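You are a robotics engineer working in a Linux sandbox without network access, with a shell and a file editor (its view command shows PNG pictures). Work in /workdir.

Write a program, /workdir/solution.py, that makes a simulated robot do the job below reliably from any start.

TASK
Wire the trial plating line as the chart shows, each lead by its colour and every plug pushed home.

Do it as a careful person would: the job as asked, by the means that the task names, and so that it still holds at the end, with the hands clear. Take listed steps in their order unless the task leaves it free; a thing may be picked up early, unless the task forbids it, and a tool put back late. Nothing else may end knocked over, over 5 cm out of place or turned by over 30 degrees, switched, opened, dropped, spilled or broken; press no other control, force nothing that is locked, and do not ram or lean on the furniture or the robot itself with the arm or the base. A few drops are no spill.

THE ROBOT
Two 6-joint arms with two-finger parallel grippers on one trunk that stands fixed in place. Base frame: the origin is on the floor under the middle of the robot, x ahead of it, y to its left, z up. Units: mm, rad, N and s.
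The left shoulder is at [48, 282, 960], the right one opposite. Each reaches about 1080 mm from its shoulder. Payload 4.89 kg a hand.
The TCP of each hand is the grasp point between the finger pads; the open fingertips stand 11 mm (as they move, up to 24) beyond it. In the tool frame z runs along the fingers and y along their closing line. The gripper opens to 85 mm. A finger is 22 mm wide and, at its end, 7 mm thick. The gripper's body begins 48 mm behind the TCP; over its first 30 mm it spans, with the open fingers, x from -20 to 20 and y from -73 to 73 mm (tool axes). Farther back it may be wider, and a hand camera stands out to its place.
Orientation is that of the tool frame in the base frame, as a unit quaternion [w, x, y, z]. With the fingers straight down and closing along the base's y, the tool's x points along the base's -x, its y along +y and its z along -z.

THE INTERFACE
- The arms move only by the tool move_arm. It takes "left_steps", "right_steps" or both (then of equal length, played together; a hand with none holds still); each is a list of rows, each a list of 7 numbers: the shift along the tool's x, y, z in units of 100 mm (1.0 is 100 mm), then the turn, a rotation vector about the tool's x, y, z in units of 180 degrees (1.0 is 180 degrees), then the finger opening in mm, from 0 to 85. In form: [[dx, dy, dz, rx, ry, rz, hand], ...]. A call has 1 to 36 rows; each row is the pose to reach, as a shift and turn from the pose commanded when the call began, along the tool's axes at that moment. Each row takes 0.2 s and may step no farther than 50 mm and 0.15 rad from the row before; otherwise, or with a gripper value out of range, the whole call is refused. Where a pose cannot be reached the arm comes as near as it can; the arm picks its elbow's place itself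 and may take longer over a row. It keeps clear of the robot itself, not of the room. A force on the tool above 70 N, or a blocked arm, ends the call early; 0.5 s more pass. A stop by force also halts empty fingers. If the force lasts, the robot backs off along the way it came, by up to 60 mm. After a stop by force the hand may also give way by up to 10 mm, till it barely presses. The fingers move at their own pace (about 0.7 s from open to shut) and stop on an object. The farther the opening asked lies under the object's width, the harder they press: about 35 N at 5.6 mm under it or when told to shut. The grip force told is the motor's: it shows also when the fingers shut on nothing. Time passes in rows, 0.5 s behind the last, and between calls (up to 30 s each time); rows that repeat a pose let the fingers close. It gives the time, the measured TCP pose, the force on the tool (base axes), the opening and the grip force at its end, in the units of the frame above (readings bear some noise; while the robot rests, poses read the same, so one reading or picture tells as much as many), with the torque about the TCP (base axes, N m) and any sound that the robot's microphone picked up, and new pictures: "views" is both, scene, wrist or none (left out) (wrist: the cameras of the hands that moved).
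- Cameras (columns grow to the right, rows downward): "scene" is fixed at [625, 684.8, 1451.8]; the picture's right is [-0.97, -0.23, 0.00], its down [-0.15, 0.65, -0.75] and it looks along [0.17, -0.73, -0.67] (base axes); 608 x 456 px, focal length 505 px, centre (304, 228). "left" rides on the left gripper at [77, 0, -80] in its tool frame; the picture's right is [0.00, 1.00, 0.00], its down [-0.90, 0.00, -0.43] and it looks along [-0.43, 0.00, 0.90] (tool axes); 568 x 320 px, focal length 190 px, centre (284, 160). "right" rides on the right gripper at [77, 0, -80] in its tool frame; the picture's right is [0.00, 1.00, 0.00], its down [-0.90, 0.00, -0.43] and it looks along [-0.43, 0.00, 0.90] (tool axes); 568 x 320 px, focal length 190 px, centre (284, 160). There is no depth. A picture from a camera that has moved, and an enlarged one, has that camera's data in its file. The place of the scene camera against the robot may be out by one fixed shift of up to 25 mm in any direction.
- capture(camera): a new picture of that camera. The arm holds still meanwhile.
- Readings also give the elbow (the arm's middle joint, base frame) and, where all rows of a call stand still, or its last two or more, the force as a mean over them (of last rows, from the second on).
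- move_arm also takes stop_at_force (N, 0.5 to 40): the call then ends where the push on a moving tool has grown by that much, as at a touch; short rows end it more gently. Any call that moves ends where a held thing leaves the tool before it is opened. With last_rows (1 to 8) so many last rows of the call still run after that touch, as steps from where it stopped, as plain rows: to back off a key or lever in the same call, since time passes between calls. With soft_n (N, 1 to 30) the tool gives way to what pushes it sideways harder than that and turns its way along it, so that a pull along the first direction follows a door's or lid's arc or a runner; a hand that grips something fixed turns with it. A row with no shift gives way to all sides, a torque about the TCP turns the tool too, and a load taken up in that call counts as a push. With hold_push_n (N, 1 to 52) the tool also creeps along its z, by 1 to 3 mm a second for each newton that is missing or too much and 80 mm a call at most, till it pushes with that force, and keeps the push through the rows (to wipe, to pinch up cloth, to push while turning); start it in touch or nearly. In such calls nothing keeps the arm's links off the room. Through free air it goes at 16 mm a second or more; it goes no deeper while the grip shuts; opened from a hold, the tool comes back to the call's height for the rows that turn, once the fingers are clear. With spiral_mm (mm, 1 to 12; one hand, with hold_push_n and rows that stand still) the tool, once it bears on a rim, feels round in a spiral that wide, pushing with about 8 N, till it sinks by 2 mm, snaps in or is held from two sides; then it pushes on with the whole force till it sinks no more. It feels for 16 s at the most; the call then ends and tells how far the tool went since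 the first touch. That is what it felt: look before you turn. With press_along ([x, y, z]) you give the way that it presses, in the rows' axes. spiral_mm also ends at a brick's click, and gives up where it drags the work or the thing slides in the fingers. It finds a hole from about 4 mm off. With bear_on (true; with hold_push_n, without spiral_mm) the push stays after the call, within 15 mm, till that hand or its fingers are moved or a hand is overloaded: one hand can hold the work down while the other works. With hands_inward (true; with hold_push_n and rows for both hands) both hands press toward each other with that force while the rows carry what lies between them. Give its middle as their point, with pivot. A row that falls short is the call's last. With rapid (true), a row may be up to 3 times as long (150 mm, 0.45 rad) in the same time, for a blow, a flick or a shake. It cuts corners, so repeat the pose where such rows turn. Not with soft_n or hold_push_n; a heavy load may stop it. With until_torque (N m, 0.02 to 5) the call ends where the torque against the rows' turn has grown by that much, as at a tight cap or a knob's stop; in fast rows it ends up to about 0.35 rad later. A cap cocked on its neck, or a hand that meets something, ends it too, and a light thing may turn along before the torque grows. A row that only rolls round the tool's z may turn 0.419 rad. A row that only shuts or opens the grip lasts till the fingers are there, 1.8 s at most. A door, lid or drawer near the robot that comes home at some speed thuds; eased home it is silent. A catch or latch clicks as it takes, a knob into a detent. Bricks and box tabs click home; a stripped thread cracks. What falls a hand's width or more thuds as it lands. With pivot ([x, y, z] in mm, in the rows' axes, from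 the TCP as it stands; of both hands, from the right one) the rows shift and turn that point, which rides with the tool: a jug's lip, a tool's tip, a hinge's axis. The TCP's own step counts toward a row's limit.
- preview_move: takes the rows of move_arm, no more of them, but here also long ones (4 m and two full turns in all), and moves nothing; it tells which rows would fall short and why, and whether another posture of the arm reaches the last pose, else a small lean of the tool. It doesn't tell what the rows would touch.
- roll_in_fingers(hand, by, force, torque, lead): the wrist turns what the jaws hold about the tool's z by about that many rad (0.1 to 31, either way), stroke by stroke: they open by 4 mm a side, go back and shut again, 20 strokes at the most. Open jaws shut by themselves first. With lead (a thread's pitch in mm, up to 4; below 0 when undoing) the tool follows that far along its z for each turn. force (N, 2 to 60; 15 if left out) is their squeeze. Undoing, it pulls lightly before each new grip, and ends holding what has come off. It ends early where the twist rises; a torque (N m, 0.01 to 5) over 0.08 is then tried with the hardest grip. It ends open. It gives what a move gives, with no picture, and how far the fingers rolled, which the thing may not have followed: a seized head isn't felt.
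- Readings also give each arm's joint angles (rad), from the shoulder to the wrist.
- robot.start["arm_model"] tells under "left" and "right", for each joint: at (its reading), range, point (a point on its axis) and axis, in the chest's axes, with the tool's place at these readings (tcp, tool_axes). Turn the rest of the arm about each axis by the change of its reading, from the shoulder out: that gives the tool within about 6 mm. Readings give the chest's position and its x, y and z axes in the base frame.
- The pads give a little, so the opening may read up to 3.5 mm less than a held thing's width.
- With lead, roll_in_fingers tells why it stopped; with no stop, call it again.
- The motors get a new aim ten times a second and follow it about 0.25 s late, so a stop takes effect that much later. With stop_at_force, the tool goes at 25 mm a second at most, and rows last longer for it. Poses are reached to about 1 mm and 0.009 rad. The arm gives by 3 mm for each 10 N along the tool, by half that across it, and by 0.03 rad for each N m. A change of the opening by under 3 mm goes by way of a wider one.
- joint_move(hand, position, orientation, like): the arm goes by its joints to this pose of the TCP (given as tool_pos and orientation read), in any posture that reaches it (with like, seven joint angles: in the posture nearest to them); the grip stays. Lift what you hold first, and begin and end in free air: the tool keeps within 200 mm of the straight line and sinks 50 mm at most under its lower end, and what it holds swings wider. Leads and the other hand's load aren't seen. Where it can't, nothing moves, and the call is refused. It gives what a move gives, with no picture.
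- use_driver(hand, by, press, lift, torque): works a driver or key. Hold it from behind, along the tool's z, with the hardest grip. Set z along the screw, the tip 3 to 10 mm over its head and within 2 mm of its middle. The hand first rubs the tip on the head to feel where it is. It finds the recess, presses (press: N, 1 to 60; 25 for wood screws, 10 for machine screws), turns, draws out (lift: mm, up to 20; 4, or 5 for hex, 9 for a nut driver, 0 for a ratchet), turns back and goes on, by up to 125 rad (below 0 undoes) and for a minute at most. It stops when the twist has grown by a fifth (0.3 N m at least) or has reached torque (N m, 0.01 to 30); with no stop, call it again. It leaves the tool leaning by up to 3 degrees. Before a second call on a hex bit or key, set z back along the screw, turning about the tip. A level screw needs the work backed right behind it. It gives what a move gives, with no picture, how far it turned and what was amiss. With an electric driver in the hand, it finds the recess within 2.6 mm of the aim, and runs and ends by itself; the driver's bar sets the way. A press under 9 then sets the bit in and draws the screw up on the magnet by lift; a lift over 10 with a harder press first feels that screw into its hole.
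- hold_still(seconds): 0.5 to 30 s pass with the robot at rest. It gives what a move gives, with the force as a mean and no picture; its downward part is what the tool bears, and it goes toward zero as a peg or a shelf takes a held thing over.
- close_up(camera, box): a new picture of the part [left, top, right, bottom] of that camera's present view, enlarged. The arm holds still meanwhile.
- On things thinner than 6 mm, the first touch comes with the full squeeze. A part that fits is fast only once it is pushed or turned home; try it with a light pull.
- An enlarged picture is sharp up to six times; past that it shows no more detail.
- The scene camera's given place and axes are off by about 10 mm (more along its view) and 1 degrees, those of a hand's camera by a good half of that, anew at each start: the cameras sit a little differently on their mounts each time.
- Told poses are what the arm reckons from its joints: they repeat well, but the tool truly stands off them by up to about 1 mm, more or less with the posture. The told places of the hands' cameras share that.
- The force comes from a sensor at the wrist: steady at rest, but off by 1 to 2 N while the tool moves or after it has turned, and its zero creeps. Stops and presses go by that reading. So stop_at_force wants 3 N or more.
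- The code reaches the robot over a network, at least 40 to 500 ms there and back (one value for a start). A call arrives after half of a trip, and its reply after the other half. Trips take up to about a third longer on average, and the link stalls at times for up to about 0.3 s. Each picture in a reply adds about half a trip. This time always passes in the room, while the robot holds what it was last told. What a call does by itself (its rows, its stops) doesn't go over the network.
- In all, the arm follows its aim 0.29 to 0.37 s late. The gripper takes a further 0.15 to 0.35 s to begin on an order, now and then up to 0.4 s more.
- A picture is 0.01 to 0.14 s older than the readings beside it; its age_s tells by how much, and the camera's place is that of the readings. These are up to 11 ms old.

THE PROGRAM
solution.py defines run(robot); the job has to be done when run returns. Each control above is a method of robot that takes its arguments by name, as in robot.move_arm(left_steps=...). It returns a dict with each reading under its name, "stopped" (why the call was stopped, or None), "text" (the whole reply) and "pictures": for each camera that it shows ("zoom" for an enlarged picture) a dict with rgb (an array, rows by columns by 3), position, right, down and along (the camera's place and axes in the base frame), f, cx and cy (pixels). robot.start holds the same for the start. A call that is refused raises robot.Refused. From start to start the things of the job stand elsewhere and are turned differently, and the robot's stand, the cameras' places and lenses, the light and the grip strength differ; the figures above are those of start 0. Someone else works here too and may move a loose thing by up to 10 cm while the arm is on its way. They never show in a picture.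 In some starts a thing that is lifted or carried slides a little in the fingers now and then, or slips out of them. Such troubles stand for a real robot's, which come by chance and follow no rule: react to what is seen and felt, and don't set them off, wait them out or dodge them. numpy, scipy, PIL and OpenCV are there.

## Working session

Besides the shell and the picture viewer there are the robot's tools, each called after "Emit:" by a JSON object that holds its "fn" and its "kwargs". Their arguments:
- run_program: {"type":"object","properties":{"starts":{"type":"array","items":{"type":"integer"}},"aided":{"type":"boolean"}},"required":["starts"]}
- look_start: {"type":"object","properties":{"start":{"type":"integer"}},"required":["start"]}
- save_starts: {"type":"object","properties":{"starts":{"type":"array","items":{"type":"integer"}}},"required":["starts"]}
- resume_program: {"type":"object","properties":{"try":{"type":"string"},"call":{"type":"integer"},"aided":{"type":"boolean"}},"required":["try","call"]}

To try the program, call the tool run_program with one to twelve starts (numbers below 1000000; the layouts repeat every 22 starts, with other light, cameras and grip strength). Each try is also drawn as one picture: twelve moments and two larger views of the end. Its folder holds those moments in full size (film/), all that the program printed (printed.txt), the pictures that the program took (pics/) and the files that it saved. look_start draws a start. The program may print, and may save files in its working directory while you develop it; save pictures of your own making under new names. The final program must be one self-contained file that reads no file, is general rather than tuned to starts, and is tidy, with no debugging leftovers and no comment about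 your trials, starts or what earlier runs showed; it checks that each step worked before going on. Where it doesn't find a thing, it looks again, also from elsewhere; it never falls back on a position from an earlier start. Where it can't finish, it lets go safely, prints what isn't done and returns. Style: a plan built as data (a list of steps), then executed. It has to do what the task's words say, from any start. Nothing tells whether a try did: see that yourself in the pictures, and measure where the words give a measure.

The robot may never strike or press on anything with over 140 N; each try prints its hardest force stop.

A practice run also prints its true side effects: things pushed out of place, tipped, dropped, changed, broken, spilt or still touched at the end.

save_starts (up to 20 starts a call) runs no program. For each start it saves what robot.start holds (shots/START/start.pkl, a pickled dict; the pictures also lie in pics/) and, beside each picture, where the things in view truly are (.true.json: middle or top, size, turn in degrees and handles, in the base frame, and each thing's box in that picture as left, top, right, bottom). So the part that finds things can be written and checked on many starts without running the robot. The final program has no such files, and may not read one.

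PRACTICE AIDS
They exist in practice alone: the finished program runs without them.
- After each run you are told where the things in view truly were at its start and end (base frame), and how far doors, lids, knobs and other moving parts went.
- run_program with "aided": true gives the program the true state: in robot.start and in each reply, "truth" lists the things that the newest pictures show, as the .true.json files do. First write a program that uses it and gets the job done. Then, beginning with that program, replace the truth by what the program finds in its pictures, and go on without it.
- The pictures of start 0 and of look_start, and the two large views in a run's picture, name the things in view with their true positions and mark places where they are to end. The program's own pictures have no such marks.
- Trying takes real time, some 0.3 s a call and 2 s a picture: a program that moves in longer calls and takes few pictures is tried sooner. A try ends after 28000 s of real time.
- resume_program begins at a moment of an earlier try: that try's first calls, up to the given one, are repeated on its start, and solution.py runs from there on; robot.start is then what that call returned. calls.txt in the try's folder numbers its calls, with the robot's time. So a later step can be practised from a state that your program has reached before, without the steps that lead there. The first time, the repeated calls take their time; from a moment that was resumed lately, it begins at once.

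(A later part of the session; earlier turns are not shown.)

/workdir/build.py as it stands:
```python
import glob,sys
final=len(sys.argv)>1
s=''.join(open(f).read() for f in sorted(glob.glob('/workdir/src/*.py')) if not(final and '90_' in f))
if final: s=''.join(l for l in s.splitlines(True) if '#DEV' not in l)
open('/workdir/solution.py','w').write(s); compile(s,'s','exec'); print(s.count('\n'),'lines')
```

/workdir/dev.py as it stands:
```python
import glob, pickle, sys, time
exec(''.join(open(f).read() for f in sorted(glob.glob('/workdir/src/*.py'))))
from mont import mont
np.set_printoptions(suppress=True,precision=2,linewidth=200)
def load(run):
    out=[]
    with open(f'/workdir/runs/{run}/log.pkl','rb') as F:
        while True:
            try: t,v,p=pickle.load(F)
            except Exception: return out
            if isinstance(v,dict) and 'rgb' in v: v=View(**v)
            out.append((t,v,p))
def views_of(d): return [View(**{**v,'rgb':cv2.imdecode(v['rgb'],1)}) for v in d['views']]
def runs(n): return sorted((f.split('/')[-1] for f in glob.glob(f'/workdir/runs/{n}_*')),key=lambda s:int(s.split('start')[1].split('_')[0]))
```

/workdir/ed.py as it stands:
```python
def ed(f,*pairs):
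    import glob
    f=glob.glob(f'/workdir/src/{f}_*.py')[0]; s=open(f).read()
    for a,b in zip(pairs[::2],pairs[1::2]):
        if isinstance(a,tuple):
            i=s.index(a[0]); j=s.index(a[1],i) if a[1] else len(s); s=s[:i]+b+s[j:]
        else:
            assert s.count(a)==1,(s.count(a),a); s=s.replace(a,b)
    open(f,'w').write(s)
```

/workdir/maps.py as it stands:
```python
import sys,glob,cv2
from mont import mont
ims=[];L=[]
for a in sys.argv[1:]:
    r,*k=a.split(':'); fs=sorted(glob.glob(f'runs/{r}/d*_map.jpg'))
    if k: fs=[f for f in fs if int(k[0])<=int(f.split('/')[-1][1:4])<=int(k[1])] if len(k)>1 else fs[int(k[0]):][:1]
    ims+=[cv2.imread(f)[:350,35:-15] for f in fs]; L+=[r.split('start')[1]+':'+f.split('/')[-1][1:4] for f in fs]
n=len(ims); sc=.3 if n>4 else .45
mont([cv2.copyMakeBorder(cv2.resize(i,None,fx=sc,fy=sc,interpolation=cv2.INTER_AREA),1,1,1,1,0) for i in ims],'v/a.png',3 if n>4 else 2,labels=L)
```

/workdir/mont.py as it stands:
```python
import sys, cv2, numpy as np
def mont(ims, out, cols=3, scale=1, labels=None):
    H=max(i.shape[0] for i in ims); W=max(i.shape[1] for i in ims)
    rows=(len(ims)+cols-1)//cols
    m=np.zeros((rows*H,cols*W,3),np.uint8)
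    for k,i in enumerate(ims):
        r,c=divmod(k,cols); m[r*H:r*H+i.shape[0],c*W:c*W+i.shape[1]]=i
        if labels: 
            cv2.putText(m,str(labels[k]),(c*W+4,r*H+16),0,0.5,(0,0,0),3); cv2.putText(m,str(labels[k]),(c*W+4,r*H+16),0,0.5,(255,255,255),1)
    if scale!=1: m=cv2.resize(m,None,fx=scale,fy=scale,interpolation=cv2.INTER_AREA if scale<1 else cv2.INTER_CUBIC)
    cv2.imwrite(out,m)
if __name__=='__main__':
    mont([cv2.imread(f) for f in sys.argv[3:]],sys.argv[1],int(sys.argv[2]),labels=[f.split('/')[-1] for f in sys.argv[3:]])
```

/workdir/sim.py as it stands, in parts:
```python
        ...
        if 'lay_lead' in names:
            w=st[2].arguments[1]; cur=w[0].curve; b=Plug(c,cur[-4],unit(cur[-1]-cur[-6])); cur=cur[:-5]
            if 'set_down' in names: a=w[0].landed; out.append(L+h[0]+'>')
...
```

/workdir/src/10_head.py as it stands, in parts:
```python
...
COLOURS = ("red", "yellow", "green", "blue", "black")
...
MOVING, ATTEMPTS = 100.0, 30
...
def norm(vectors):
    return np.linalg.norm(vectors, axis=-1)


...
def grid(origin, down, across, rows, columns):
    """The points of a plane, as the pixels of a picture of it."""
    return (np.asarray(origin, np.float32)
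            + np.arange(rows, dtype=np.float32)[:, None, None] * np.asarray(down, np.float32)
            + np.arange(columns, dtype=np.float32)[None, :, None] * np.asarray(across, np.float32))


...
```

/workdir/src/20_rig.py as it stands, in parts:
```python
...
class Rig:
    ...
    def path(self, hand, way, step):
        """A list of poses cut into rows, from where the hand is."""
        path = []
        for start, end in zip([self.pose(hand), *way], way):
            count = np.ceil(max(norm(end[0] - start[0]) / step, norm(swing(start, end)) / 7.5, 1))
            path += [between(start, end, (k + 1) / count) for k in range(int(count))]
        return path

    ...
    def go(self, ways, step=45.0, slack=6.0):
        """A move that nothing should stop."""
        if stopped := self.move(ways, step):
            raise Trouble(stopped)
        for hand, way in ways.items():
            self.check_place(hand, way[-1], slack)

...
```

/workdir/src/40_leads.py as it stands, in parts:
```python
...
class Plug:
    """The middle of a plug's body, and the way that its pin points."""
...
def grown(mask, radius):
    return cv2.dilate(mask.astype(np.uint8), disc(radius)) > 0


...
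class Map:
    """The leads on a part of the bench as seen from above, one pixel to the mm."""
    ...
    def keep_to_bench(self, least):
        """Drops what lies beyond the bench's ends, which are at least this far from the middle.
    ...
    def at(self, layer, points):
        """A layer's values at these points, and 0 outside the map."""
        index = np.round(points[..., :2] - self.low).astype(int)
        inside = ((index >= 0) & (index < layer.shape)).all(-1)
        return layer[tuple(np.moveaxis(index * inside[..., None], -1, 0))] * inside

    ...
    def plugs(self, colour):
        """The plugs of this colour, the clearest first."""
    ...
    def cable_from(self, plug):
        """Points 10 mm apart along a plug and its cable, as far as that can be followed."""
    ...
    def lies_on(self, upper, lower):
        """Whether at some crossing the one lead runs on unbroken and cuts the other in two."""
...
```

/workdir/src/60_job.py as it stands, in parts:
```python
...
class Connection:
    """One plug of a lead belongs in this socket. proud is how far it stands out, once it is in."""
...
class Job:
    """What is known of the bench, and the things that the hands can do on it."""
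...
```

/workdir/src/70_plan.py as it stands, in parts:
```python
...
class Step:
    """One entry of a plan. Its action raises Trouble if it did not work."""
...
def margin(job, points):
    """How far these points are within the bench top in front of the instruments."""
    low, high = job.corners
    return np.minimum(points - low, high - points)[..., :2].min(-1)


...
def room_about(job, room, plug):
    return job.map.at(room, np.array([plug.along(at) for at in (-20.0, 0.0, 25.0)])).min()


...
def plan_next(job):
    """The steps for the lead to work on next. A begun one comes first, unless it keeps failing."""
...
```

View /workdir/v/a.png

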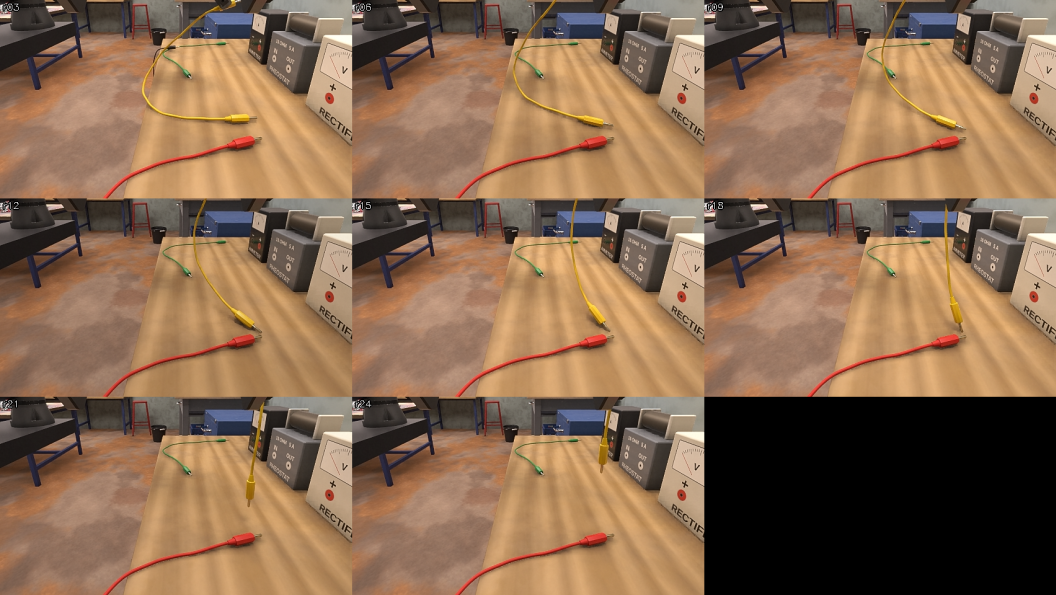

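```bash
cd /workdir && export OPENBLAS_NUM_THREADS=1 && cat > hist.py <<'E'
# cache of all logged maps: masks, plugs, and the steps that followed
from dev import *
import os,re
def hist(r):
    f=f'runs/{r}/hist.pkl'
    if not os.path.exists(f):
        out=[]; s=open(f'runs/{r}/log.txt').read()
        for t,d,_ in (load(r) if os.path.exists(f'runs/{r}/log.pkl') else []):
            if not t.endswith('map'): continue
            m=Map(views_of(d),d['wood'],np.array([-390.,-640]),np.array([0.,640])); co=m.keep_to_bench(473); P={}
            for c in COLOURS:
                e=sum(k['colour']==c and k['proud'] is None for k in d['conn'])
                P[c]=[vars(p) for p in m.plugs(c) if not(p.centre[0]>-25 and e==1)][:e] if e else []
            out.append(dict(n=int(t[1:4]),masks={c:np.packbits(k) for c,k in {**m.masks,'wood':m.wood}.items()},corners=co,plugs=P,conn=d['conn'],origin=d['origin'],axes=d['axes'],text=s.split(t)[1].split('MAP')[0]))
        pickle.dump(out,open(f,'wb'))
    return pickle.load(open(f,'rb'))
class R: start=pickle.load(open('shots/0/start.pkl','rb'))
PL=grid([-390,-640,6],X,Y,390,1280)
def job_of(h):
    job=Job(R); job.rig.origin,job.rig.axes=h['origin'],h['axes']; job.corners=h['corners']
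    m=job.map=Map.__new__(Map); m.low=np.array([-390.,-640]); m.plane=PL
    m.masks={c:np.unpackbits(k).reshape(390,1280)>0 for c,k in h['masks'].items()}; m.wood=m.masks.pop('wood')
    job.loose={c:[Plug(**p) for p in P] for c,P in h['plugs'].items()}; job.connections=[Connection(**c) for c in h['conn']]
    return job
def picked(h,job):
    m=re.search(r'pick_up \w+ <(\w+) \[(.*?)\]',h['text'])
    return m and min(job.loose[m[1]],key=lambda p:norm(p.centre-np.array(m[2].split(),float)),default=None)
if __name__=='__main__':
    for r in sum((runs(a) for a in sys.argv[1:]),[]): hist(r)
E
cat > t30.py <<'E'
from hist import *
n=0; E=[]; M=[]
for r in sum((runs(a) for a in sys.argv[1:]),[]):
    H=hist(r)
    for a,b in zip(H,H[1:]):
        job=job_of(a); p=picked(a,job)
        if not p or 'DROP' in a['text']: continue
        n+=1; B=job_of(b)
        for c in COLOURS:
            if c!=p.colour and len(job.loose[c])==len(B.loose[c]):
                for q in B.loose[c]:
                    o=min(job.loose[c],key=lambda o:norm(o.centre-q.centre))
                    if norm(o.centre-q.centre)>15: print(f"{r}:{a['n']}",'lift' if 'lift_' in a['text'] else 'carry',p.colour,c,o.centre[:2],q.centre[:2]-o.centre[:2],job.map.lies_on(c,p.colour))
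        m=re.search(r'lay_lead \w+ <(\w+) \[(.*?)\]',a['text'])
        if m and B.loose[p.colour]:
            M.append((round(float(min(margin(B,q.centre) for q in B.loose[p.colour]))),f"{r}:{b['n']}"))
            if 'plug_in' in a['text']: E.append(B.loose[p.colour][0].centre[0]-float(m[2].split()[0]))
print(n,'landing error x',np.percentile(E,[0,3,50,97,100]),sorted(M)[:8])
E
(python3 hist.py 012 018 & python3 hist.py 015 013; wait); python3 t30.py 012 013 015 018
```

```text
012_start8:31 lift green black [-83. 503.] [-62.  46.] False
012_start9:3 lift red blue [ -86. -312.] [23. 14.] False
012_start9:15 lift black yellow [-39. 163.] [14. 12.] True
012_start10:5 lift black yellow [-142.  169.] [51. 91.] True
012_start10:7 lift yellow black [-243.  243.] [17.  3.] True
012_start10:31 lift green black [-114.  474.] [ 1. 15.] False
012_start11:13 lift black yellow [-142.  152.] [ 43. 113.] False
012_start15:3 lift green black [-109.  172.] [-10.  13.] True
013_start19:7 lift black yellow [-40. 170.] [13. 13.] False
015_start110:5 lift black yellow [-212.  175.] [169.  65.] True
015_start111:3 lift black yellow [-157.   59.] [50.  5.] True
015_start113:29 lift green black [-105.  518.] [-35.  -4.] False
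015_start114:3 lift black yellow [-70.  43.] [17. 42.] True
015_start122:5 lift yellow red [-94.  12.] [ 21. -34.] False
018_start117:5 lift yellow red [-117. -125.] [43. 19.] True
018_start117:15 lift red blue [-114. -177.] [45. 42.] True
018_start228:31 lift green black [-83. 503.] [-62.  46.] False
018_start229:3 lift red blue [ -88. -313.] [26. 15.] False
018_start230:5 lift black yellow [-141.  168.] [86. 94.] True
018_start231:3 lift black yellow [-141.  151.] [ 47. 112.] False
018_start234:29 lift green black [-256.   66.] [ 0. 29.] False
018_start235:3 lift black red [ -68. -109.] [-45.  39.] True
018_start235:3 lift black red [-55.  10.] [ 11. -17.] True
018_start235:3 lift black yellow [-161.   90.] [72. 46.] False
018_start235:3 lift black yellow [-161.   90.] [ 68. -20.] False
018_start235:31 lift green black [-227.  184.] [-41. -38.] False
018_start238:3 lift black green [-97. 442.] [  53. -159.] True
018_start239:3 lift black yellow [-41. 169.] [11. 17.] False
018_start239:5 lift yellow black [-198.  162.] [171.  33.] False
018_start239:31 lift green black [-237.  520.] [ 92. -35.] False
468 landing error x [-22.5  -12.16   4.5   14.57  52.5 ] [(34, '015_start110:3'), (39, '015_start110:23'), (40, '015_start111:32'), (40, '015_start127:31'), (43, '013_start20:5'), (43, '013_start34:10'), (44, '013_start19:7'), (44, '015_start116:5')]
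```

```bash
cd /workdir && export OPENBLAS_NUM_THREADS=1 && python3 - <<'E'
from ed import ed
ed(40,('    def lies_on','def plug_outline'),'''    def crossings(self, colour, other):
        return grown(grown(self.masks[colour], 4) & self.masks[other], 6)

    def cuts(self, upper, lower):
        """Whether at some crossing the one lead runs on unbroken and cuts the other in two."""
        count, crossing = cv2.connectedComponents(self.crossings(upper, lower).astype(np.uint8))

        def pieces(colour, number):
            part = (self.masks[colour] & (crossing == number)).astype(np.uint8)
            return (cv2.connectedComponentsWithStats(part)[2][1:, cv2.CC_STAT_AREA] >= 8).sum()

        return any(pieces(lower, number) > pieces(upper, number) for number in range(1, count))


''')
ed(60,'''        self.tried = []   ''','''        self.laid = Counter()    # for each lead, when it was last laid out
        self.tried = []   ''',
'''    def tries_at''','''    def lies_on(self, upper, lower):
        if self.laid[upper] == self.laid[lower]:
            return self.map.cuts(upper, lower)
        return self.laid[upper] > self.laid[lower] and self.map.crossings(upper, lower).any()

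    def tries_at''',
'''        rig.go({hand: down}, step=16.0)
''','''        self.laid[self.held.colour] = max(self.laid.values(), default=0) + 1
        rig.go({hand: down}, step=16.0)
''')
ed(70,'job.map.lies_on(other, lead)','job.lies_on(other, lead)',
'''def welcome(''','''def sweeping(job, plug):
    """The cost of other leads sliding down this plug's cable, as it rises, toward an edge.

    A plug that goes over the edge pulls its whole lead off the bench.
    """
    cable, least = job.map.cable_from(plug), np.inf
    for other in COLOURS:
        if other != plug.colour and job.laid[other] >= job.laid[plug.colour]:
            crossings = np.flatnonzero(job.map.at(grown(job.map.masks[other], 6), cable))
            for index, rider in itertools.product(crossings, job.loose[other]):
                share = np.clip(1.6 - norm(rider.centre - cable[index]) / 150.0, 0.0, 1.0)
                slide = rider.centre + share * (cable[index:] - cable[index])
                least = margin(job, slide[slide[:, 0] < -50.0]).min(initial=least)
    return 0.3 * MOVING * np.clip(40.0 - least, 0.0, 50.0)


def welcome(''',
'''        risk = max(30.0 - room_about(job, room, plug), 0.0) + 1.5 * MOVING * job.tries_at(plug)
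''','''        risk = (max(30.0 - room_about(job, room, plug), 0.0) + sweeping(job, plug)
                + 1.5 * MOVING * job.tries_at(plug))
''',
'''                yield bother + 0.5 * cost, [Step(job.draw_cable, (hands[0], spot, shift, height))]
''','''                yield (bother + 0.5 * cost + sweeping(job, plug),
                       [Step(job.draw_cable, (hands[0], spot, shift, height))])
''')
E
cat > t31.py <<'E'
from hist import *
import dev
dev.dev_log=lambda *a:None
for r in sum((runs(a) for a in sys.argv[1:]),[]):
    laid=Counter(); att=Counter()
    for k,a in enumerate(hist(r)):
        job=job_of(a); p=picked(a,job); job.laid=laid; job.attempts=att
        if not p: continue
        s=sweeping(job,p)
        if s>0:
            st=plan_next(job)
            print(f"{r}:{a['n']}",p.colour,p.centre[:2],round(s),[round(sweeping(job,q)) for q in job.loose[p.colour] if q is not p],'->',st[0].action.__name__,st[0].arguments[1].colour,st[0].arguments[1].centre[:2],st[-1].action.__name__)
        att[p.colour]+=1
        if 'lay_lead' in a['text']: laid[p.colour]=k+1
E
python3 t31.py 012 018 > o1 & python3 t31.py 013 015 >o2; wait; cat o1 o2
```

```text
012_start8:31 green [-101.  440.] 916 [0] -> pick_up black [-249.  143.] inspect
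012_start10:31 green [-87. 437.] 482 [0] -> pick_up black [-226.  248.] inspect
012_start27:3 black [-32. 142.] 589 [0] -> pick_up black [-41.  21.] set_down
012_start27:5 yellow [-160.  156.] 1500 [0] -> pick_up yellow [-145.   38.] inspect
018_start225:5 yellow [-161.  158.] 1500 [0] -> pick_up black [-230.   89.] set_down
018_start228:31 green [-98. 439.] 863 [0] -> pick_up black [-246.  143.] inspect
018_start229:9 black [-148.  142.] 643 [218] -> pick_up yellow [-227.   89.] set_down
018_start234:29 green [-243.   18.] 1327 [0] -> pick_up black [-162.  489.] inspect
013_start21:15 blue [-129. -305.] 668 [0] -> pick_up blue [-127. -380.] inspect
013_start21:32 green [-138.  491.] 44 [1500] -> pick_up blue [-199.   26.] inspect
015_start113:29 green [-88. 443.] 589 [0] -> pick_up black [-243.  152.] inspect
015_start127:3 black [-68.  19.] 116 [0] -> pick_up black [-57. 139.] set_down
```

```bash
cd /workdir && export OPENBLAS_NUM_THREADS=1 && sed -i "s/^            w=st\[2\].arguments\[1\]; /            job.laid[c]=it+1; w=st[2].arguments[1]; /" sim.py && (python3 sim.py 0 1 2 3 4 5 6 7 8 9 10 & python3 sim.py 11 12 13 14 15 16 17 18 19 20 21; wait) 2>&1 | sort -n
```

```text
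0 Yl> Rr> Kr10 Kr6 Br7 Bl4 Gl> Rr5 Rl2 Yl3 Yl1 Gr8 Gr9 OK 4/14s
1 Gl> Kl> Yl1 Yl3 Rl2 Rl5 Br7 Bl4 Gl> Gr8 Gr9 Kr10 Kr6 OK 4/13s
2 Gl> Kl> Yl1 Yl3 Rr5 Rl2 Br7 Bl4 Kl6 Kr10 Gl> Gr8 Gr9 OK 3/11s
3 Gl> Kl> Yl1 Yl3 Rl2 Rl5 Br7 Bl4 Kl6 Kr10 Gl> Gr8 Gr9 OK 3/10s
4 Gl> Kl> Yl1 Yl3 Rl2 Rl5 Br7 Bl4 Kl6 Kr10 Gr8 Gr9 OK 2/7s
5 Rr> Gl> Gr9 Gr8 Kl> Yl1 Yl3 Rr5 Rl2 Br7 Bl4 Kr10 Kr6 OK 3/11s
6 Br> Gl> Gr8 Gr9 Kr10 Kr6 Yl1 Yl3 Rl2 Rl5 Br7 Bl4 OK 2/8s
7 Kr> Gl> Yl3 Yl1 Rl2 Rl5 Br7 Bl4 Gr9 Gr8 Kr10 Kr6 OK 3/10s
8 Kl> Gl> Yl3 Yl1 Rl2 Rl5 Br7 Bl4 Gl> Gr8 Gr9 Kl6 Kr10 OK 2/9s
9 Gl> Kl> Yl1 Yl3 Rl2 Rl5 Br7 Bl4 Kl6 Kr10 Gl> Gr8 Gr9 OK 3/12s
10 Rr> Yr> Kr10 Kr6 Gl> Rr5 Rl2 Yl3 Yl1 Br7 Bl4 Gr8 Gr9 OK 4/11s
11 Br> Gl> Gr8 Gr9 Kr6 Kr10 Yl1 Yl3 Rl2 Rl5 Br7 Bl4 OK 2/9s
12 Rr> Yl> Br7 Bl4 Kl6 Kr10 Gr8 Gr9 Rr5 Rl2 Yl3 Yl1 OK 3/9s
13 Gl> Kl> Yl1 Yl3 Rl2 Rl5 Br7 Bl4 Kl6 Kr10 Gr8 Gr9 OK 2/9s
14 Br> Rr> Gl> Gr9 Gr8 Yl> Kr10 Kr6 Rr5 Rl2 Yl3 Yl1 Br7 Bl4 OK 4/15s
15 Gl> Yl3 Yl1 Kl> Rl2 Rl5 Br7 Bl4 Kl6 Kr10 Gl> Gr8 Gr9 OK 2/9s
16 Br> Gr8 Gr9 Kr6 Kr10 Yl1 Yl3 Rl2 Rl5 Br7 Bl4 OK 3/6s
17 Gl> Y~ Y~ Yl3 Yl1 Kl> Rr5 Rl2 Br7 Bl4 Kl6 Kr10 Gl> Gr8 Gr9 OK 3/12s
18 Gl> Kl> Yl1 Yl3 Rl2 Rl5 Br7 Bl4 Kl6 Kr10 Gr8 Gr9 OK 4/12s
19 Kl> Gl> Yl1 Yl3 Rl2 Rl5 Br7 Bl4 Gr8 Gr9 Kl6 Kr10 OK 3/9s
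20 Gl> Kr> Yl1 Yl3 Br7 Bl4 Rl2 Rl5 Gl> Gr8 Gr9 Kr10 Kr6 OK 4/11s
21 Br> Kr6 Kr10 Gl> Yl1 Yl3 Rl2 Rr5 Gr8 Gr9 Br7 Bl4 OK 2/7s
```

```bash
cd /workdir && python3 build.py && rm -rf src_v4 && cp -r src src_v4
```

```text
1732 lines
```

Emit:
{"fn": "run_program", "kwargs": {"starts": [225,335,338,339,340,344,333,347,330,345]}}

```text
start 225: the program ran to its end; ended at 1072 s after 403 calls; force stops 0; side effects: none; picture: runs/020_start225/film.png
truly, at the start (base frame, mm): red lead middle [649.0, -252.0, 743.0]; red plug middle [753.0, -160.0, 746.0], turned -74.0 degrees; red plug middle [786.0, -275.0, 746.0], turned -74.0 degrees; yellow lead middle [632.0, -56.0, 742.0]; yellow plug middle [749.0, 18.0, 746.0], turned -83.0 degrees; yellow plug middle [763.0, -101.0, 746.0], turned -83.0 degrees; blue lead middle [715.0, -503.0, 743.0]; blue plug middle [848.0, -460.0, 746.0], turned -98.0 degrees; blue plug middle [831.0, -579.0, 746.0], turned -98.0 degrees; green lead middle [710.0, 174.0, 743.0]; green plug middle [787.0, 290.0, 746.0], turned -59.0 degrees; green plug middle [848.0, 186.0, 746.0], turned -59.0 degrees; black lead middle [748.0, -57.0, 744.0]; black plug middle [877.0, 2.0, 746.0], turned -95.0 degrees; black plug middle [867.0, -118.0, 746.0], turned -95.0 degrees
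truly, at the end (base frame, mm): red lead middle [789.0, 38.0, 763.0]; red plug middle [893.0, 177.0, 785.0], turned -90.0 degrees; red plug middle [893.0, -105.0, 785.0], turned -90.0 degrees; yellow lead middle [772.0, 158.0, 762.0]; yellow plug middle [893.0, 233.0, 785.0], turned -90.0 degrees; yellow plug middle [893.0, 83.0, 785.0], turned -90.0 degrees; blue lead middle [797.0, -141.0, 770.0]; blue plug middle [893.0, -292.0, 785.0], turned 90.0 degrees; blue plug middle [893.0, 17.0, 785.0], turned -90.0 degrees; green lead middle [770.0, -402.0, 777.0]; green plug middle [893.0, -358.0, 785.0], turned 90.0 degrees; green plug middle [893.0, -457.0, 785.0], turned -90.0 degrees; black lead middle [811.0, -350.0, 774.0]; black plug middle [893.0, -175.0, 785.0], turned 90.0 degrees; black plug middle [893.0, -523.0, 785.0], turned -90.0 degrees
The chart, from left to right: yellow, red, yellow, blue, red, black, blue, green, green, black
All ten plugs are home.

start 335: the program ran to its end; ended at 1220 s after 487 calls; force stops 0; side effects: none; picture: runs/020_start335/film.png
truly, at the start (base frame, mm): red lead middle [649.0, -252.0, 743.0]; red plug middle [753.0, -160.0, 746.0], turned -74.0 degrees; red plug middle [786.0, -275.0, 746.0], turned -74.0 degrees; yellow lead middle [632.0, -56.0, 742.0]; yellow plug middle [749.0, 18.0, 746.0], turned -83.0 degrees; yellow plug middle [763.0, -101.0, 746.0], turned -83.0 degrees; blue lead middle [715.0, -503.0, 743.0]; blue plug middle [848.0, -460.0, 746.0], turned -98.0 degrees; blue plug middle [831.0, -579.0, 746.0], turned -98.0 degrees; green lead middle [710.0, 174.0, 743.0]; green plug middle [787.0, 290.0, 746.0], turned -59.0 degrees; green plug middle [848.0, 186.0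, 746.0], turned -59.0 degrees; black lead middle [748.0, -57.0, 744.0]; black plug middle [877.0, 2.0, 746.0], turned -95.0 degrees; black plug middle [867.0, -118.0, 746.0], turned -95.0 degrees
truly, at the end (base frame, mm): red lead middle [789.0, 38.0, 764.0]; red plug middle [893.0, 177.0, 785.0], turned -90.0 degrees; red plug middle [893.0, -105.0, 785.0], turned -91.0 degrees; yellow lead middle [772.0, 156.0, 771.0]; yellow plug middle [893.0, 83.0, 785.0], turned 90.0 degrees; yellow plug middle [893.0, 233.0, 785.0], turned -90.0 degrees; blue lead middle [798.0, -140.0, 764.0]; blue plug middle [893.0, -292.0, 785.0], turned 90.0 degrees; blue plug middle [893.0, 17.0, 785.0], turned -90.0 degrees; green lead middle [770.0, -401.0, 777.0]; green plug middle [893.0, -358.0, 785.0], turned 90.0 degrees; green plug middle [893.0, -457.0, 785.0], turned -90.0 degrees; black lead middle [810.0, -350.0, 772.0]; black plug middle [893.0, -175.0, 785.0], turned 90.0 degrees; black plug middle [893.0, -523.0, 785.0], turned -91.0 degrees
The chart, from left to right: yellow, red, yellow, blue, red, black, blue, green, green, black
All ten plugs are home.

start 338: the program ran to its end; ended at 1048 s after 459 calls; force stops 0; side effects: none; picture: runs/020_start338/film.png
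truly, at the start (base frame, mm): red lead middle [693.0, -113.0, 743.0]; red plug middle [770.0, 3.0, 747.0], turned -59.0 degrees; red plug middle [832.0, -100.0, 746.0], turned -59.0 degrees; yellow lead middle [735.0, 26.0, 743.0]; yellow plug middle [862.0, 82.0, 746.0], turned -92.0 degrees; yellow plug middle [858.0, -38.0, 746.0], turned -92.0 degrees; blue lead middle [638.0, -258.0, 743.0]; blue plug middle [777.0, -258.0, 746.0], turned -116.0 degrees; blue plug middle [725.0, -366.0, 746.0], turned -116.0 degrees; green lead middle [754.0, 292.0, 744.0]; green plug middle [847.0, 395.0, 746.0], turned -67.0 degrees; green plug middle [894.0, 284.0, 746.0], turned -67.0 degrees; black lead middle [688.0, 231.0, 743.0]; black plug middle [788.0, 327.0, 746.0], turned -72.0 degrees; black plug middle [826.0, 213.0, 746.0], turned -72.0 degrees
truly, at the end (base frame, mm): red lead middle [790.0, 188.0, 761.0]; red plug middle [893.0, 327.0, 785.0], turned -90.0 degrees; red plug middle [893.0, 45.0, 785.0], turned -90.0 degrees; yellow lead middle [772.0, 305.0, 772.0]; yellow plug middle [893.0, 233.0, 785.0], turned 90.0 degrees; yellow plug middle [893.0, 383.0, 785.0], turned -90.0 degrees; blue lead middle [798.0, 11.0, 762.0]; blue plug middle [893.0, 167.0, 785.0], turned -90.0 degrees; blue plug middle [893.0, -142.0, 785.0], turned -90.0 degrees; green lead middle [771.0, -252.0, 776.0]; green plug middle [893.0, -307.0, 785.0], turned 90.0 degrees; green plug middle [893.0, -208.0, 785.0], turned -90.0 degrees; black lead middle [811.0, -200.0, 777.0]; black plug middle [893.0, -25.0, 785.0], turned 91.0 degrees; black plug middle [893.0, -373.0, 785.0], turned -90.0 degrees
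truly, parts that move: top parts cabinet drawer slides from 0 (shut) to 365 (open) mm: 0 at the start, 0 to 0 on the way, 0 at the end
The chart, from left to right: yellow, red, yellow, blue, red, black, blue, green, green, black
All ten plugs are home.

start 339: the program ran to its end; ended at 1068 s after 456 calls; force stops 0; side effects: none; picture: runs/020_start339/film.png
truly, at the start (base frame, mm): red lead middle [656.0, -252.0, 744.0]; red plug middle [766.0, -160.0, 746.0], turned -76.0 degrees; red plug middle [786.0, -274.0, 746.0], turned -70.0 degrees; yellow lead middle [732.0, 106.0, 744.0]; yellow plug middle [869.0, 123.0, 746.0], turned -108.0 degrees; yellow plug middle [833.0, 9.0, 746.0], turned -108.0 degrees; blue lead middle [683.0, -375.0, 744.0]; blue plug middle [822.0, -354.0, 746.0], turned -103.0 degrees; blue plug middle [786.0, -464.0, 746.0], turned -106.0 degrees; green lead middle [752.0, 370.0, 743.0]; green plug middle [891.0, 376.0, 746.0], turned -113.0 degrees; green plug middle [844.0, 266.0, 746.0], turned -113.0 degrees; black lead middle [687.0, 211.0, 743.0]; black plug middle [829.0, 201.0, 746.0], turned -119.0 degrees; black plug middle [764.0, 99.0, 746.0], turned -119.0 degrees
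truly, at the end (base frame, mm): red lead middle [793.0, 145.0, 765.0]; red plug middle [893.0, -5.0, 785.0], turned -90.0 degrees; red plug middle [893.0, 277.0, 785.0], turned 90.0 degrees; yellow lead middle [772.0, 258.0, 772.0]; yellow plug middle [893.0, 333.0, 785.0], turned -90.0 degrees; yellow plug middle [893.0, 183.0, 785.0], turned 90.0 degrees; blue lead middle [797.0, -39.0, 762.0]; blue plug middle [893.0, 117.0, 785.0], turned -90.0 degrees; blue plug middle [893.0, -192.0, 785.0], turned -91.0 degrees; green lead middle [770.0, -302.0, 776.0]; green plug middle [893.0, -357.0, 785.0], turned 90.0 degrees; green plug middle [893.0, -258.0, 785.0], turned -90.0 degrees; black lead middle [813.0, -250.0, 776.0]; black plug middle [893.0, -423.0, 785.0], turned 90.0 degrees; black plug middle [893.0, -75.0, 785.0], turned -90.0 degrees
truly, parts that move: top parts cabinet drawer slides from 0 (shut) to 365 (open) mm: 0 at the start, 0 to 0 on the way, 0 at the end
The chart, from left to right: yellow, red, yellow, blue, red, black, blue, green, green, black
All ten plugs are home.

start 340: the program ran to its end; ended at 979 s after 433 calls; force stops 0; side effects: none; picture: runs/020_start340/film.png
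truly, at the start (base frame, mm): red lead middle [625.0, -162.0, 742.0]; red plug middle [734.0, -76.0, 746.0], turned -77.0 degrees; red plug middle [760.0, -192.0, 746.0], turned -77.0 degrees; yellow lead middle [638.0, 85.0, 743.0]; yellow plug middle [768.0, 129.0, 746.0], turned -99.0 degrees; yellow plug middle [757.0, 10.0, 746.0], turned -97.0 degrees; blue lead middle [617.0, -413.0, 742.0]; blue plug middle [699.0, -301.0, 746.0], turned -61.0 degrees; blue plug middle [756.0, -405.0, 746.0], turned -61.0 degrees; green lead middle [715.0, 305.0, 743.0]; green plug middle [845.0, 353.0, 746.0], turned -95.0 degrees; green plug middle [834.0, 233.0, 746.0], turned -95.0 degrees; black lead middle [699.0, 144.0, 743.0]; black plug middle [829.0, 195.0, 746.0], turned -94.0 degrees; black plug middle [820.0, 76.0, 746.0], turned -94.0 degrees
truly, at the end (base frame, mm): red lead middle [790.0, 135.0, 765.0]; red plug middle [893.0, -5.0, 785.0], turned 90.0 degrees; red plug middle [893.0, 277.0, 785.0], turned 90.0 degrees; yellow lead middle [772.0, 255.0, 773.0]; yellow plug middle [893.0, 183.0, 785.0], turned 90.0 degrees; yellow plug middle [893.0, 333.0, 785.0], turned -90.0 degrees; blue lead middle [797.0, -34.0, 772.0]; blue plug middle [893.0, -192.0, 785.0], turned -90.0 degrees; blue plug middle [893.0, 117.0, 785.0], turned 90.0 degrees; green lead middle [770.0, -302.0, 762.0]; green plug middle [893.0, -258.0, 785.0], turned -90.0 degrees; green plug middle [893.0, -357.0, 785.0], turned -90.0 degrees; black lead middle [814.0, -250.0, 762.0]; black plug middle [893.0, -75.0, 785.0], turned -90.0 degrees; black plug middle [893.0, -423.0, 785.0], turned -91.0 degrees
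The chart, from left to right: yellow, red, yellow, blue, red, black, blue, green, green, black
All ten plugs are home.

start 344: the program ran to its end; ended at 863 s after 406 calls; force stops 0; side effects: none; picture: runs/020_start344/film.png
truly, at the start (base frame, mm): red lead middle [604.0, -205.0, 742.0]; red plug middle [719.0, -128.0, 746.0], turned -82.0 degrees; red plug middle [737.0, -246.0, 746.0], turned -86.0 degrees; yellow lead middle [777.0, 57.0, 743.0]; yellow plug middle [916.0, 59.0, 746.0], turned -115.0 degrees; yellow plug middle [865.0, -51.0, 746.0], turned -114.0 degrees; blue lead middle [643.0, -239.0, 743.0]; blue plug middle [776.0, -198.0, 746.0], turned -98.0 degrees; blue plug middle [758.0, -316.0, 746.0], turned -99.0 degrees; green lead middle [766.0, 410.0, 743.0]; green plug middle [905.0, 401.0, 746.0], turned -119.0 degrees; green plug middle [846.0, 296.0, 746.0], turned -119.0 degrees; black lead middle [699.0, 123.0, 744.0]; black plug middle [816.0, 202.0, 746.0], turned -81.0 degrees; black plug middle [830.0, 84.0, 747.0], turned -80.0 degrees
truly, at the end (base frame, mm): red lead middle [790.0, 139.0, 762.0]; red plug middle [893.0, 277.0, 785.0], turned -90.0 degrees; red plug middle [893.0, -5.0, 785.0], turned -90.0 degrees; yellow lead middle [772.0, 255.0, 772.0]; yellow plug middle [893.0, 183.0, 785.0], turned 90.0 degrees; yellow plug middle [893.0, 333.0, 785.0], turned -90.0 degrees; blue lead middle [797.0, -34.0, 770.0]; blue plug middle [893.0, -192.0, 785.0], turned -90.0 degrees; blue plug middle [893.0, 117.0, 785.0], turned 90.0 degrees; green lead middle [771.0, -303.0, 777.0]; green plug middle [893.0, -357.0, 785.0], turned 90.0 degrees; green plug middle [893.0, -258.0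, 785.0], turned -90.0 degrees; black lead middle [812.0, -247.0, 766.0]; black plug middle [893.0, -75.0, 785.0], turned -90.0 degrees; black plug middle [893.0, -423.0, 785.0], turned -91.0 degrees
truly, parts that move: top parts cabinet drawer slides from 0 (shut) to 365 (open) mm: 0 at the start, 0 to 0 on the way, 0 at the end
The chart, from left to right: yellow, red, yellow, blue, red, black, blue, green, green, black
All ten plugs are home.

start 333: the program ran to its end; ended at 962 s after 430 calls; force stops 0; side effects: none; picture: runs/020_start333/film.png
truly, at the start (base frame, mm): red lead middle [755.0, -100.0, 743.0]; red plug middle [873.0, -26.0, 746.0], turned -83.0 degrees; red plug middle [886.0, -145.0, 746.0], turned -83.0 degrees; yellow lead middle [695.0, -21.0, 744.0]; yellow plug middle [828.0, 19.0, 746.0], turned -99.0 degrees; yellow plug middle [810.0, -99.0, 746.0], turned -99.0 degrees; blue lead middle [649.0, -203.0, 743.0]; blue plug middle [784.0, -236.0, 746.0], turned -129.0 degrees; blue plug middle [708.0, -329.0, 746.0], turned -129.0 degrees; green lead middle [700.0, 300.0, 743.0]; green plug middle [831.0, 345.0, 746.0], turned -97.0 degrees; green plug middle [817.0, 226.0, 746.0], turned -97.0 degrees; black lead middle [717.0, 128.0, 743.0]; black plug middle [848.0, 176.0, 746.0], turned -95.0 degrees; black plug middle [837.0, 56.0, 746.0], turned -95.0 degrees
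truly, at the end (base frame, mm): red lead middle [790.0, 138.0, 761.0]; red plug middle [893.0, 277.0, 785.0], turned -90.0 degrees; red plug middle [893.0, -5.0, 785.0], turned -90.0 degrees; yellow lead middle [772.0, 255.0, 771.0]; yellow plug middle [893.0, 183.0, 785.0], turned 90.0 degrees; yellow plug middle [893.0, 333.0, 785.0], turned -90.0 degrees; blue lead middle [798.0, -39.0, 762.0]; blue plug middle [893.0, 117.0, 785.0], turned -90.0 degrees; blue plug middle [893.0, -192.0, 785.0], turned -91.0 degrees; green lead middle [770.0, -303.0, 763.0]; green plug middle [893.0, -258.0, 785.0], turned -90.0 degrees; green plug middle [893.0, -357.0, 785.0], turned -90.0 degrees; black lead middle [813.0, -250.0, 773.0]; black plug middle [893.0, -423.0, 785.0], turned 90.0 degrees; black plug middle [893.0, -75.0, 785.0], turned -90.0 degrees
The chart, from left to right: yellow, red, yellow, blue, red, black, blue, green, green, black
All ten plugs are home.

start 347: the program ran to its end; ended at 992 s after 433 calls; force stops 0; side effects: none; picture: runs/020_start347/film.png
truly, at the start (base frame, mm): red lead middle [718.0, -173.0, 743.0]; red plug middle [853.0, -139.0, 746.0], turned -101.0 degrees; red plug middle [830.0, -257.0, 746.0], turned -101.0 degrees; yellow lead middle [632.0, 8.0, 742.0]; yellow plug middle [737.0, 100.0, 746.0], turned -74.0 degrees; yellow plug middle [769.0, -15.0, 746.0], turned -74.0 degrees; blue lead middle [635.0, -453.0, 742.0]; blue plug middle [710.0, -336.0, 746.0], turned -58.0 degrees; blue plug middle [773.0, -438.0, 746.0], turned -58.0 degrees; green lead middle [735.0, 321.0, 743.0]; green plug middle [856.0, 390.0, 746.0], turned -86.0 degrees; green plug middle [864.0, 270.0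, 746.0], turned -86.0 degrees; black lead middle [724.0, 40.0, 745.0]; black plug middle [851.0, 98.0, 746.0], turned -94.0 degrees; black plug middle [842.0, -22.0, 746.0], turned -94.0 degrees
truly, at the end (base frame, mm): red lead middle [789.0, 135.0, 764.0]; red plug middle [893.0, 277.0, 785.0], turned -90.0 degrees; red plug middle [893.0, -5.0, 785.0], turned -90.0 degrees; yellow lead middle [772.0, 261.0, 761.0]; yellow plug middle [893.0, 333.0, 785.0], turned -90.0 degrees; yellow plug middle [893.0, 183.0, 785.0], turned -90.0 degrees; blue lead middle [797.0, -34.0, 769.0]; blue plug middle [893.0, -192.0, 785.0], turned -90.0 degrees; blue plug middle [893.0, 117.0, 785.0], turned 90.0 degrees; green lead middle [770.0, -300.0, 774.0]; green plug middle [893.0, -258.0, 785.0], turned 90.0 degrees; green plug middle [893.0, -357.0, 785.0], turned -90.0 degrees; black lead middle [813.0, -247.0, 769.0]; black plug middle [893.0, -423.0, 785.0], turned 90.0 degrees; black plug middle [893.0, -75.0, 785.0], turned 91.0 degrees
truly, parts that move: top parts cabinet drawer slides from 0 (shut) to 365 (open) mm: 0 at the start, 0 to 0 on the way, 0 at the end
The chart, from left to right: yellow, red, yellow, blue, red, black, blue, green, green, black
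All ten plugs are home.

start 330: the program ran to its end; ended at 1044 s after 451 calls; force stops 0; side effects: none; picture: runs/020_start330/film.png
truly, at the start (base frame, mm): red lead middle [669.0, -86.0, 743.0]; red plug middle [803.0, -49.0, 746.0], turned -100.0 degrees; red plug middle [782.0, -167.0, 746.0], turned -100.0 degrees; yellow lead middle [680.0, 81.0, 744.0]; yellow plug middle [821.0, 110.0, 746.0], turned -97.0 degrees; yellow plug middle [784.0, -4.0, 746.0], turned -107.0 degrees; blue lead middle [592.0, -386.0, 738.0]; blue plug middle [704.0, -305.0, 746.0], turned -80.0 degrees; blue plug middle [726.0, -421.0, 746.0], turned -80.0 degrees; green lead middle [743.0, 277.0, 743.0]; green plug middle [858.0, 355.0, 746.0], turned -81.0 degrees; green plug middle [876.0, 236.0, 746.0], turned -81.0 degrees; black lead middle [692.0, 133.0, 743.0]; black plug middle [824.0, 178.0, 746.0], turned -97.0 degrees; black plug middle [810.0, 59.0, 746.0], turned -97.0 degrees
truly, at the end (base frame, mm): red lead middle [790.0, 135.0, 762.0]; red plug middle [893.0, 277.0, 785.0], turned -90.0 degrees; red plug middle [893.0, -5.0, 785.0], turned -90.0 degrees; yellow lead middle [772.0, 257.0, 772.0]; yellow plug middle [893.0, 333.0, 785.0], turned 90.0 degrees; yellow plug middle [893.0, 183.0, 785.0], turned -90.0 degrees; blue lead middle [795.0, -35.0, 785.0]; blue plug middle [893.0, -192.0, 785.0], turned -90.0 degrees; blue plug middle [893.0, 117.0, 785.0], turned 90.0 degrees; green lead middle [791.0, -266.0, 773.0]; green plug middle [893.0, -357.0, 785.0], turned -90.0 degrees; green plug middle [893.0, -258.0, 785.0], turned 90.0 degrees; black lead middle [808.0, -250.0, 782.0]; black plug middle [893.0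, -75.0, 785.0], turned -90.0 degrees; black plug middle [893.0, -423.0, 785.0], turned -90.0 degrees
The chart, from left to right: yellow, red, yellow, blue, red, black, blue, green, green, black
All ten plugs are home.

start 345: the program ran to its end; ended at 966 s after 431 calls; force stops 0; side effects: none; picture: runs/020_start345/film.png
truly, at the start (base frame, mm): red lead middle [722.0, -76.0, 744.0]; red plug middle [853.0, -29.0, 747.0], turned -94.0 degrees; red plug middle [841.0, -149.0, 746.0], turned -96.0 degrees; yellow lead middle [619.0, 3.0, 741.0]; yellow plug middle [748.0, 51.0, 747.0], turned -98.0 degrees; yellow plug middle [740.0, -68.0, 747.0], turned -94.0 degrees; blue lead middle [624.0, -349.0, 742.0]; blue plug middle [760.0, -323.0, 746.0], turned -104.0 degrees; blue plug middle [730.0, -438.0, 746.0], turned -104.0 degrees; green lead middle [781.0, 227.0, 743.0]; green plug middle [912.0, 228.0, 746.0], turned -109.0 degrees; green plug middle [873.0, 114.0, 746.0], turned -109.0 degrees; black lead middle [725.0, 17.0, 744.0]; black plug middle [800.0, 135.0, 746.0], turned -58.0 degrees; black plug middle [863.0, 32.0, 746.0], turned -58.0 degrees
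truly, at the end (base frame, mm): red lead middle [789.0, 138.0, 774.0]; red plug middle [893.0, -5.0, 785.0], turned 90.0 degrees; red plug middle [893.0, 277.0, 785.0], turned 90.0 degrees; yellow lead middle [771.0, 256.0, 766.0]; yellow plug middle [893.0, 183.0, 785.0], turned -90.0 degrees; yellow plug middle [893.0, 333.0, 785.0], turned 90.0 degrees; blue lead middle [797.0, -39.0, 764.0]; blue plug middle [893.0, 117.0, 785.0], turned -89.0 degrees; blue plug middle [893.0, -192.0, 785.0], turned -90.0 degrees; green lead middle [774.0, -291.0, 780.0]; green plug middle [893.0, -258.0, 785.0], turned 90.0 degrees; green plug middle [893.0, -357.0, 785.0], turned -90.0 degrees; black lead middle [812.0, -249.0, 774.0]; black plug middle [893.0, -75.0, 785.0], turned 90.0 degrees; black plug middle [893.0, -423.0, 785.0], turned -90.0 degrees
The chart, from left to right: yellow, red, yellow, blue, red, black, blue, green, green, black
All ten plugs are home.
```

```bash
cd /workdir && export OPENBLAS_NUM_THREADS=1 && python3 st.py 020; python3 maps.py 020_start330:-1; ls src; wc -l src/*
```

```text
225  Gl> Kr> Yl1 Yl3 Rl2 Rr5 Br4 Br7 Kr6 Kr10 Gr'8 Gr9
330  Yl> Rr> Gl> Gr'9 Gr8 Kr10 Kr6 Yl1 Yl3 Rr5 Rl~ Rl2 Br7 Bl4
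333  Gl> Kl> Yl1 Yl3 Rl2 Rl5 Br7 Bl4 Kl6? Kr10 Gl> Gr8 Gr9
335  Gl> Kl> Kl> Yl1 Yl3 Br> Rr> Br4 Br7 Kr6 Kr10p Rl2 Rr5 Gr'8 Gr9
338  Rr> Gl> Kl> Yl1 Yl3 Rl2 Rl5 Br7 Bl4 Kl6p Kr10 Gl> Gr8 Gr9
339  Gl> Yl> Kl> Kl> Rr5 Rl2 Br7 Bl4 Kl6 Kr10 Gr8 Gr9 Yl3 Yl1
340  Rr> Gl> Kr'10 Kr6 Yl1 Yl3 Rr5 Rl2 Br7 Bl4 Gl> Gr'8 Gr9
344  Gl> Kl> Yl1 Yl3 Rl2 Rl5 Br7 Bl4 Kl6? Kr10 Gr'8 Gr'9
345  Gl> Yl3 Yl1 Kl> Rl2 Rl5 Br7 Bl4 Kl6 Kr10 Gl> Gr8 Gr9
347  Gl> Kl> Yl1 Yl3 Rr5 Rl2 Br7 Bl4 Kl6 Kr10p Gl> Gr8p Gr9
pick 132 [0.59 0.65 0.74 0.8  0.83]
held 100 [0.42 0.43 0.71 0.8  0.83]
meas 152 [0.46 0.53 0.67 0.79 0.79]
heldpitch 100 [-0.6  -0.44  0.88  4.36  6.71]
pickpitch 132 [-2.1  -0.71  0.2   1.31  4.2 ]
touch 133 [-0.83 -0.39  0.32  1.24  1.31]
pinch 1 [2.9 2.9 2.9 2.9 2.9]
proudx 152 [-17.3 -17.  -15.4 -14.6 -13.9]
10_head.py
20_rig.py
30_bench.py
40_leads.py
50_hand.py
60_job.py
70_plan.py
90_dev.py
  171 src/10_head.py
  111 src/20_rig.py
  148 src/30_bench.py
  300 src/40_leads.py
   95 src/50_hand.py
  391 src/60_job.py
  448 src/70_plan.py
   68 src/90_dev.py
 1732 total
```

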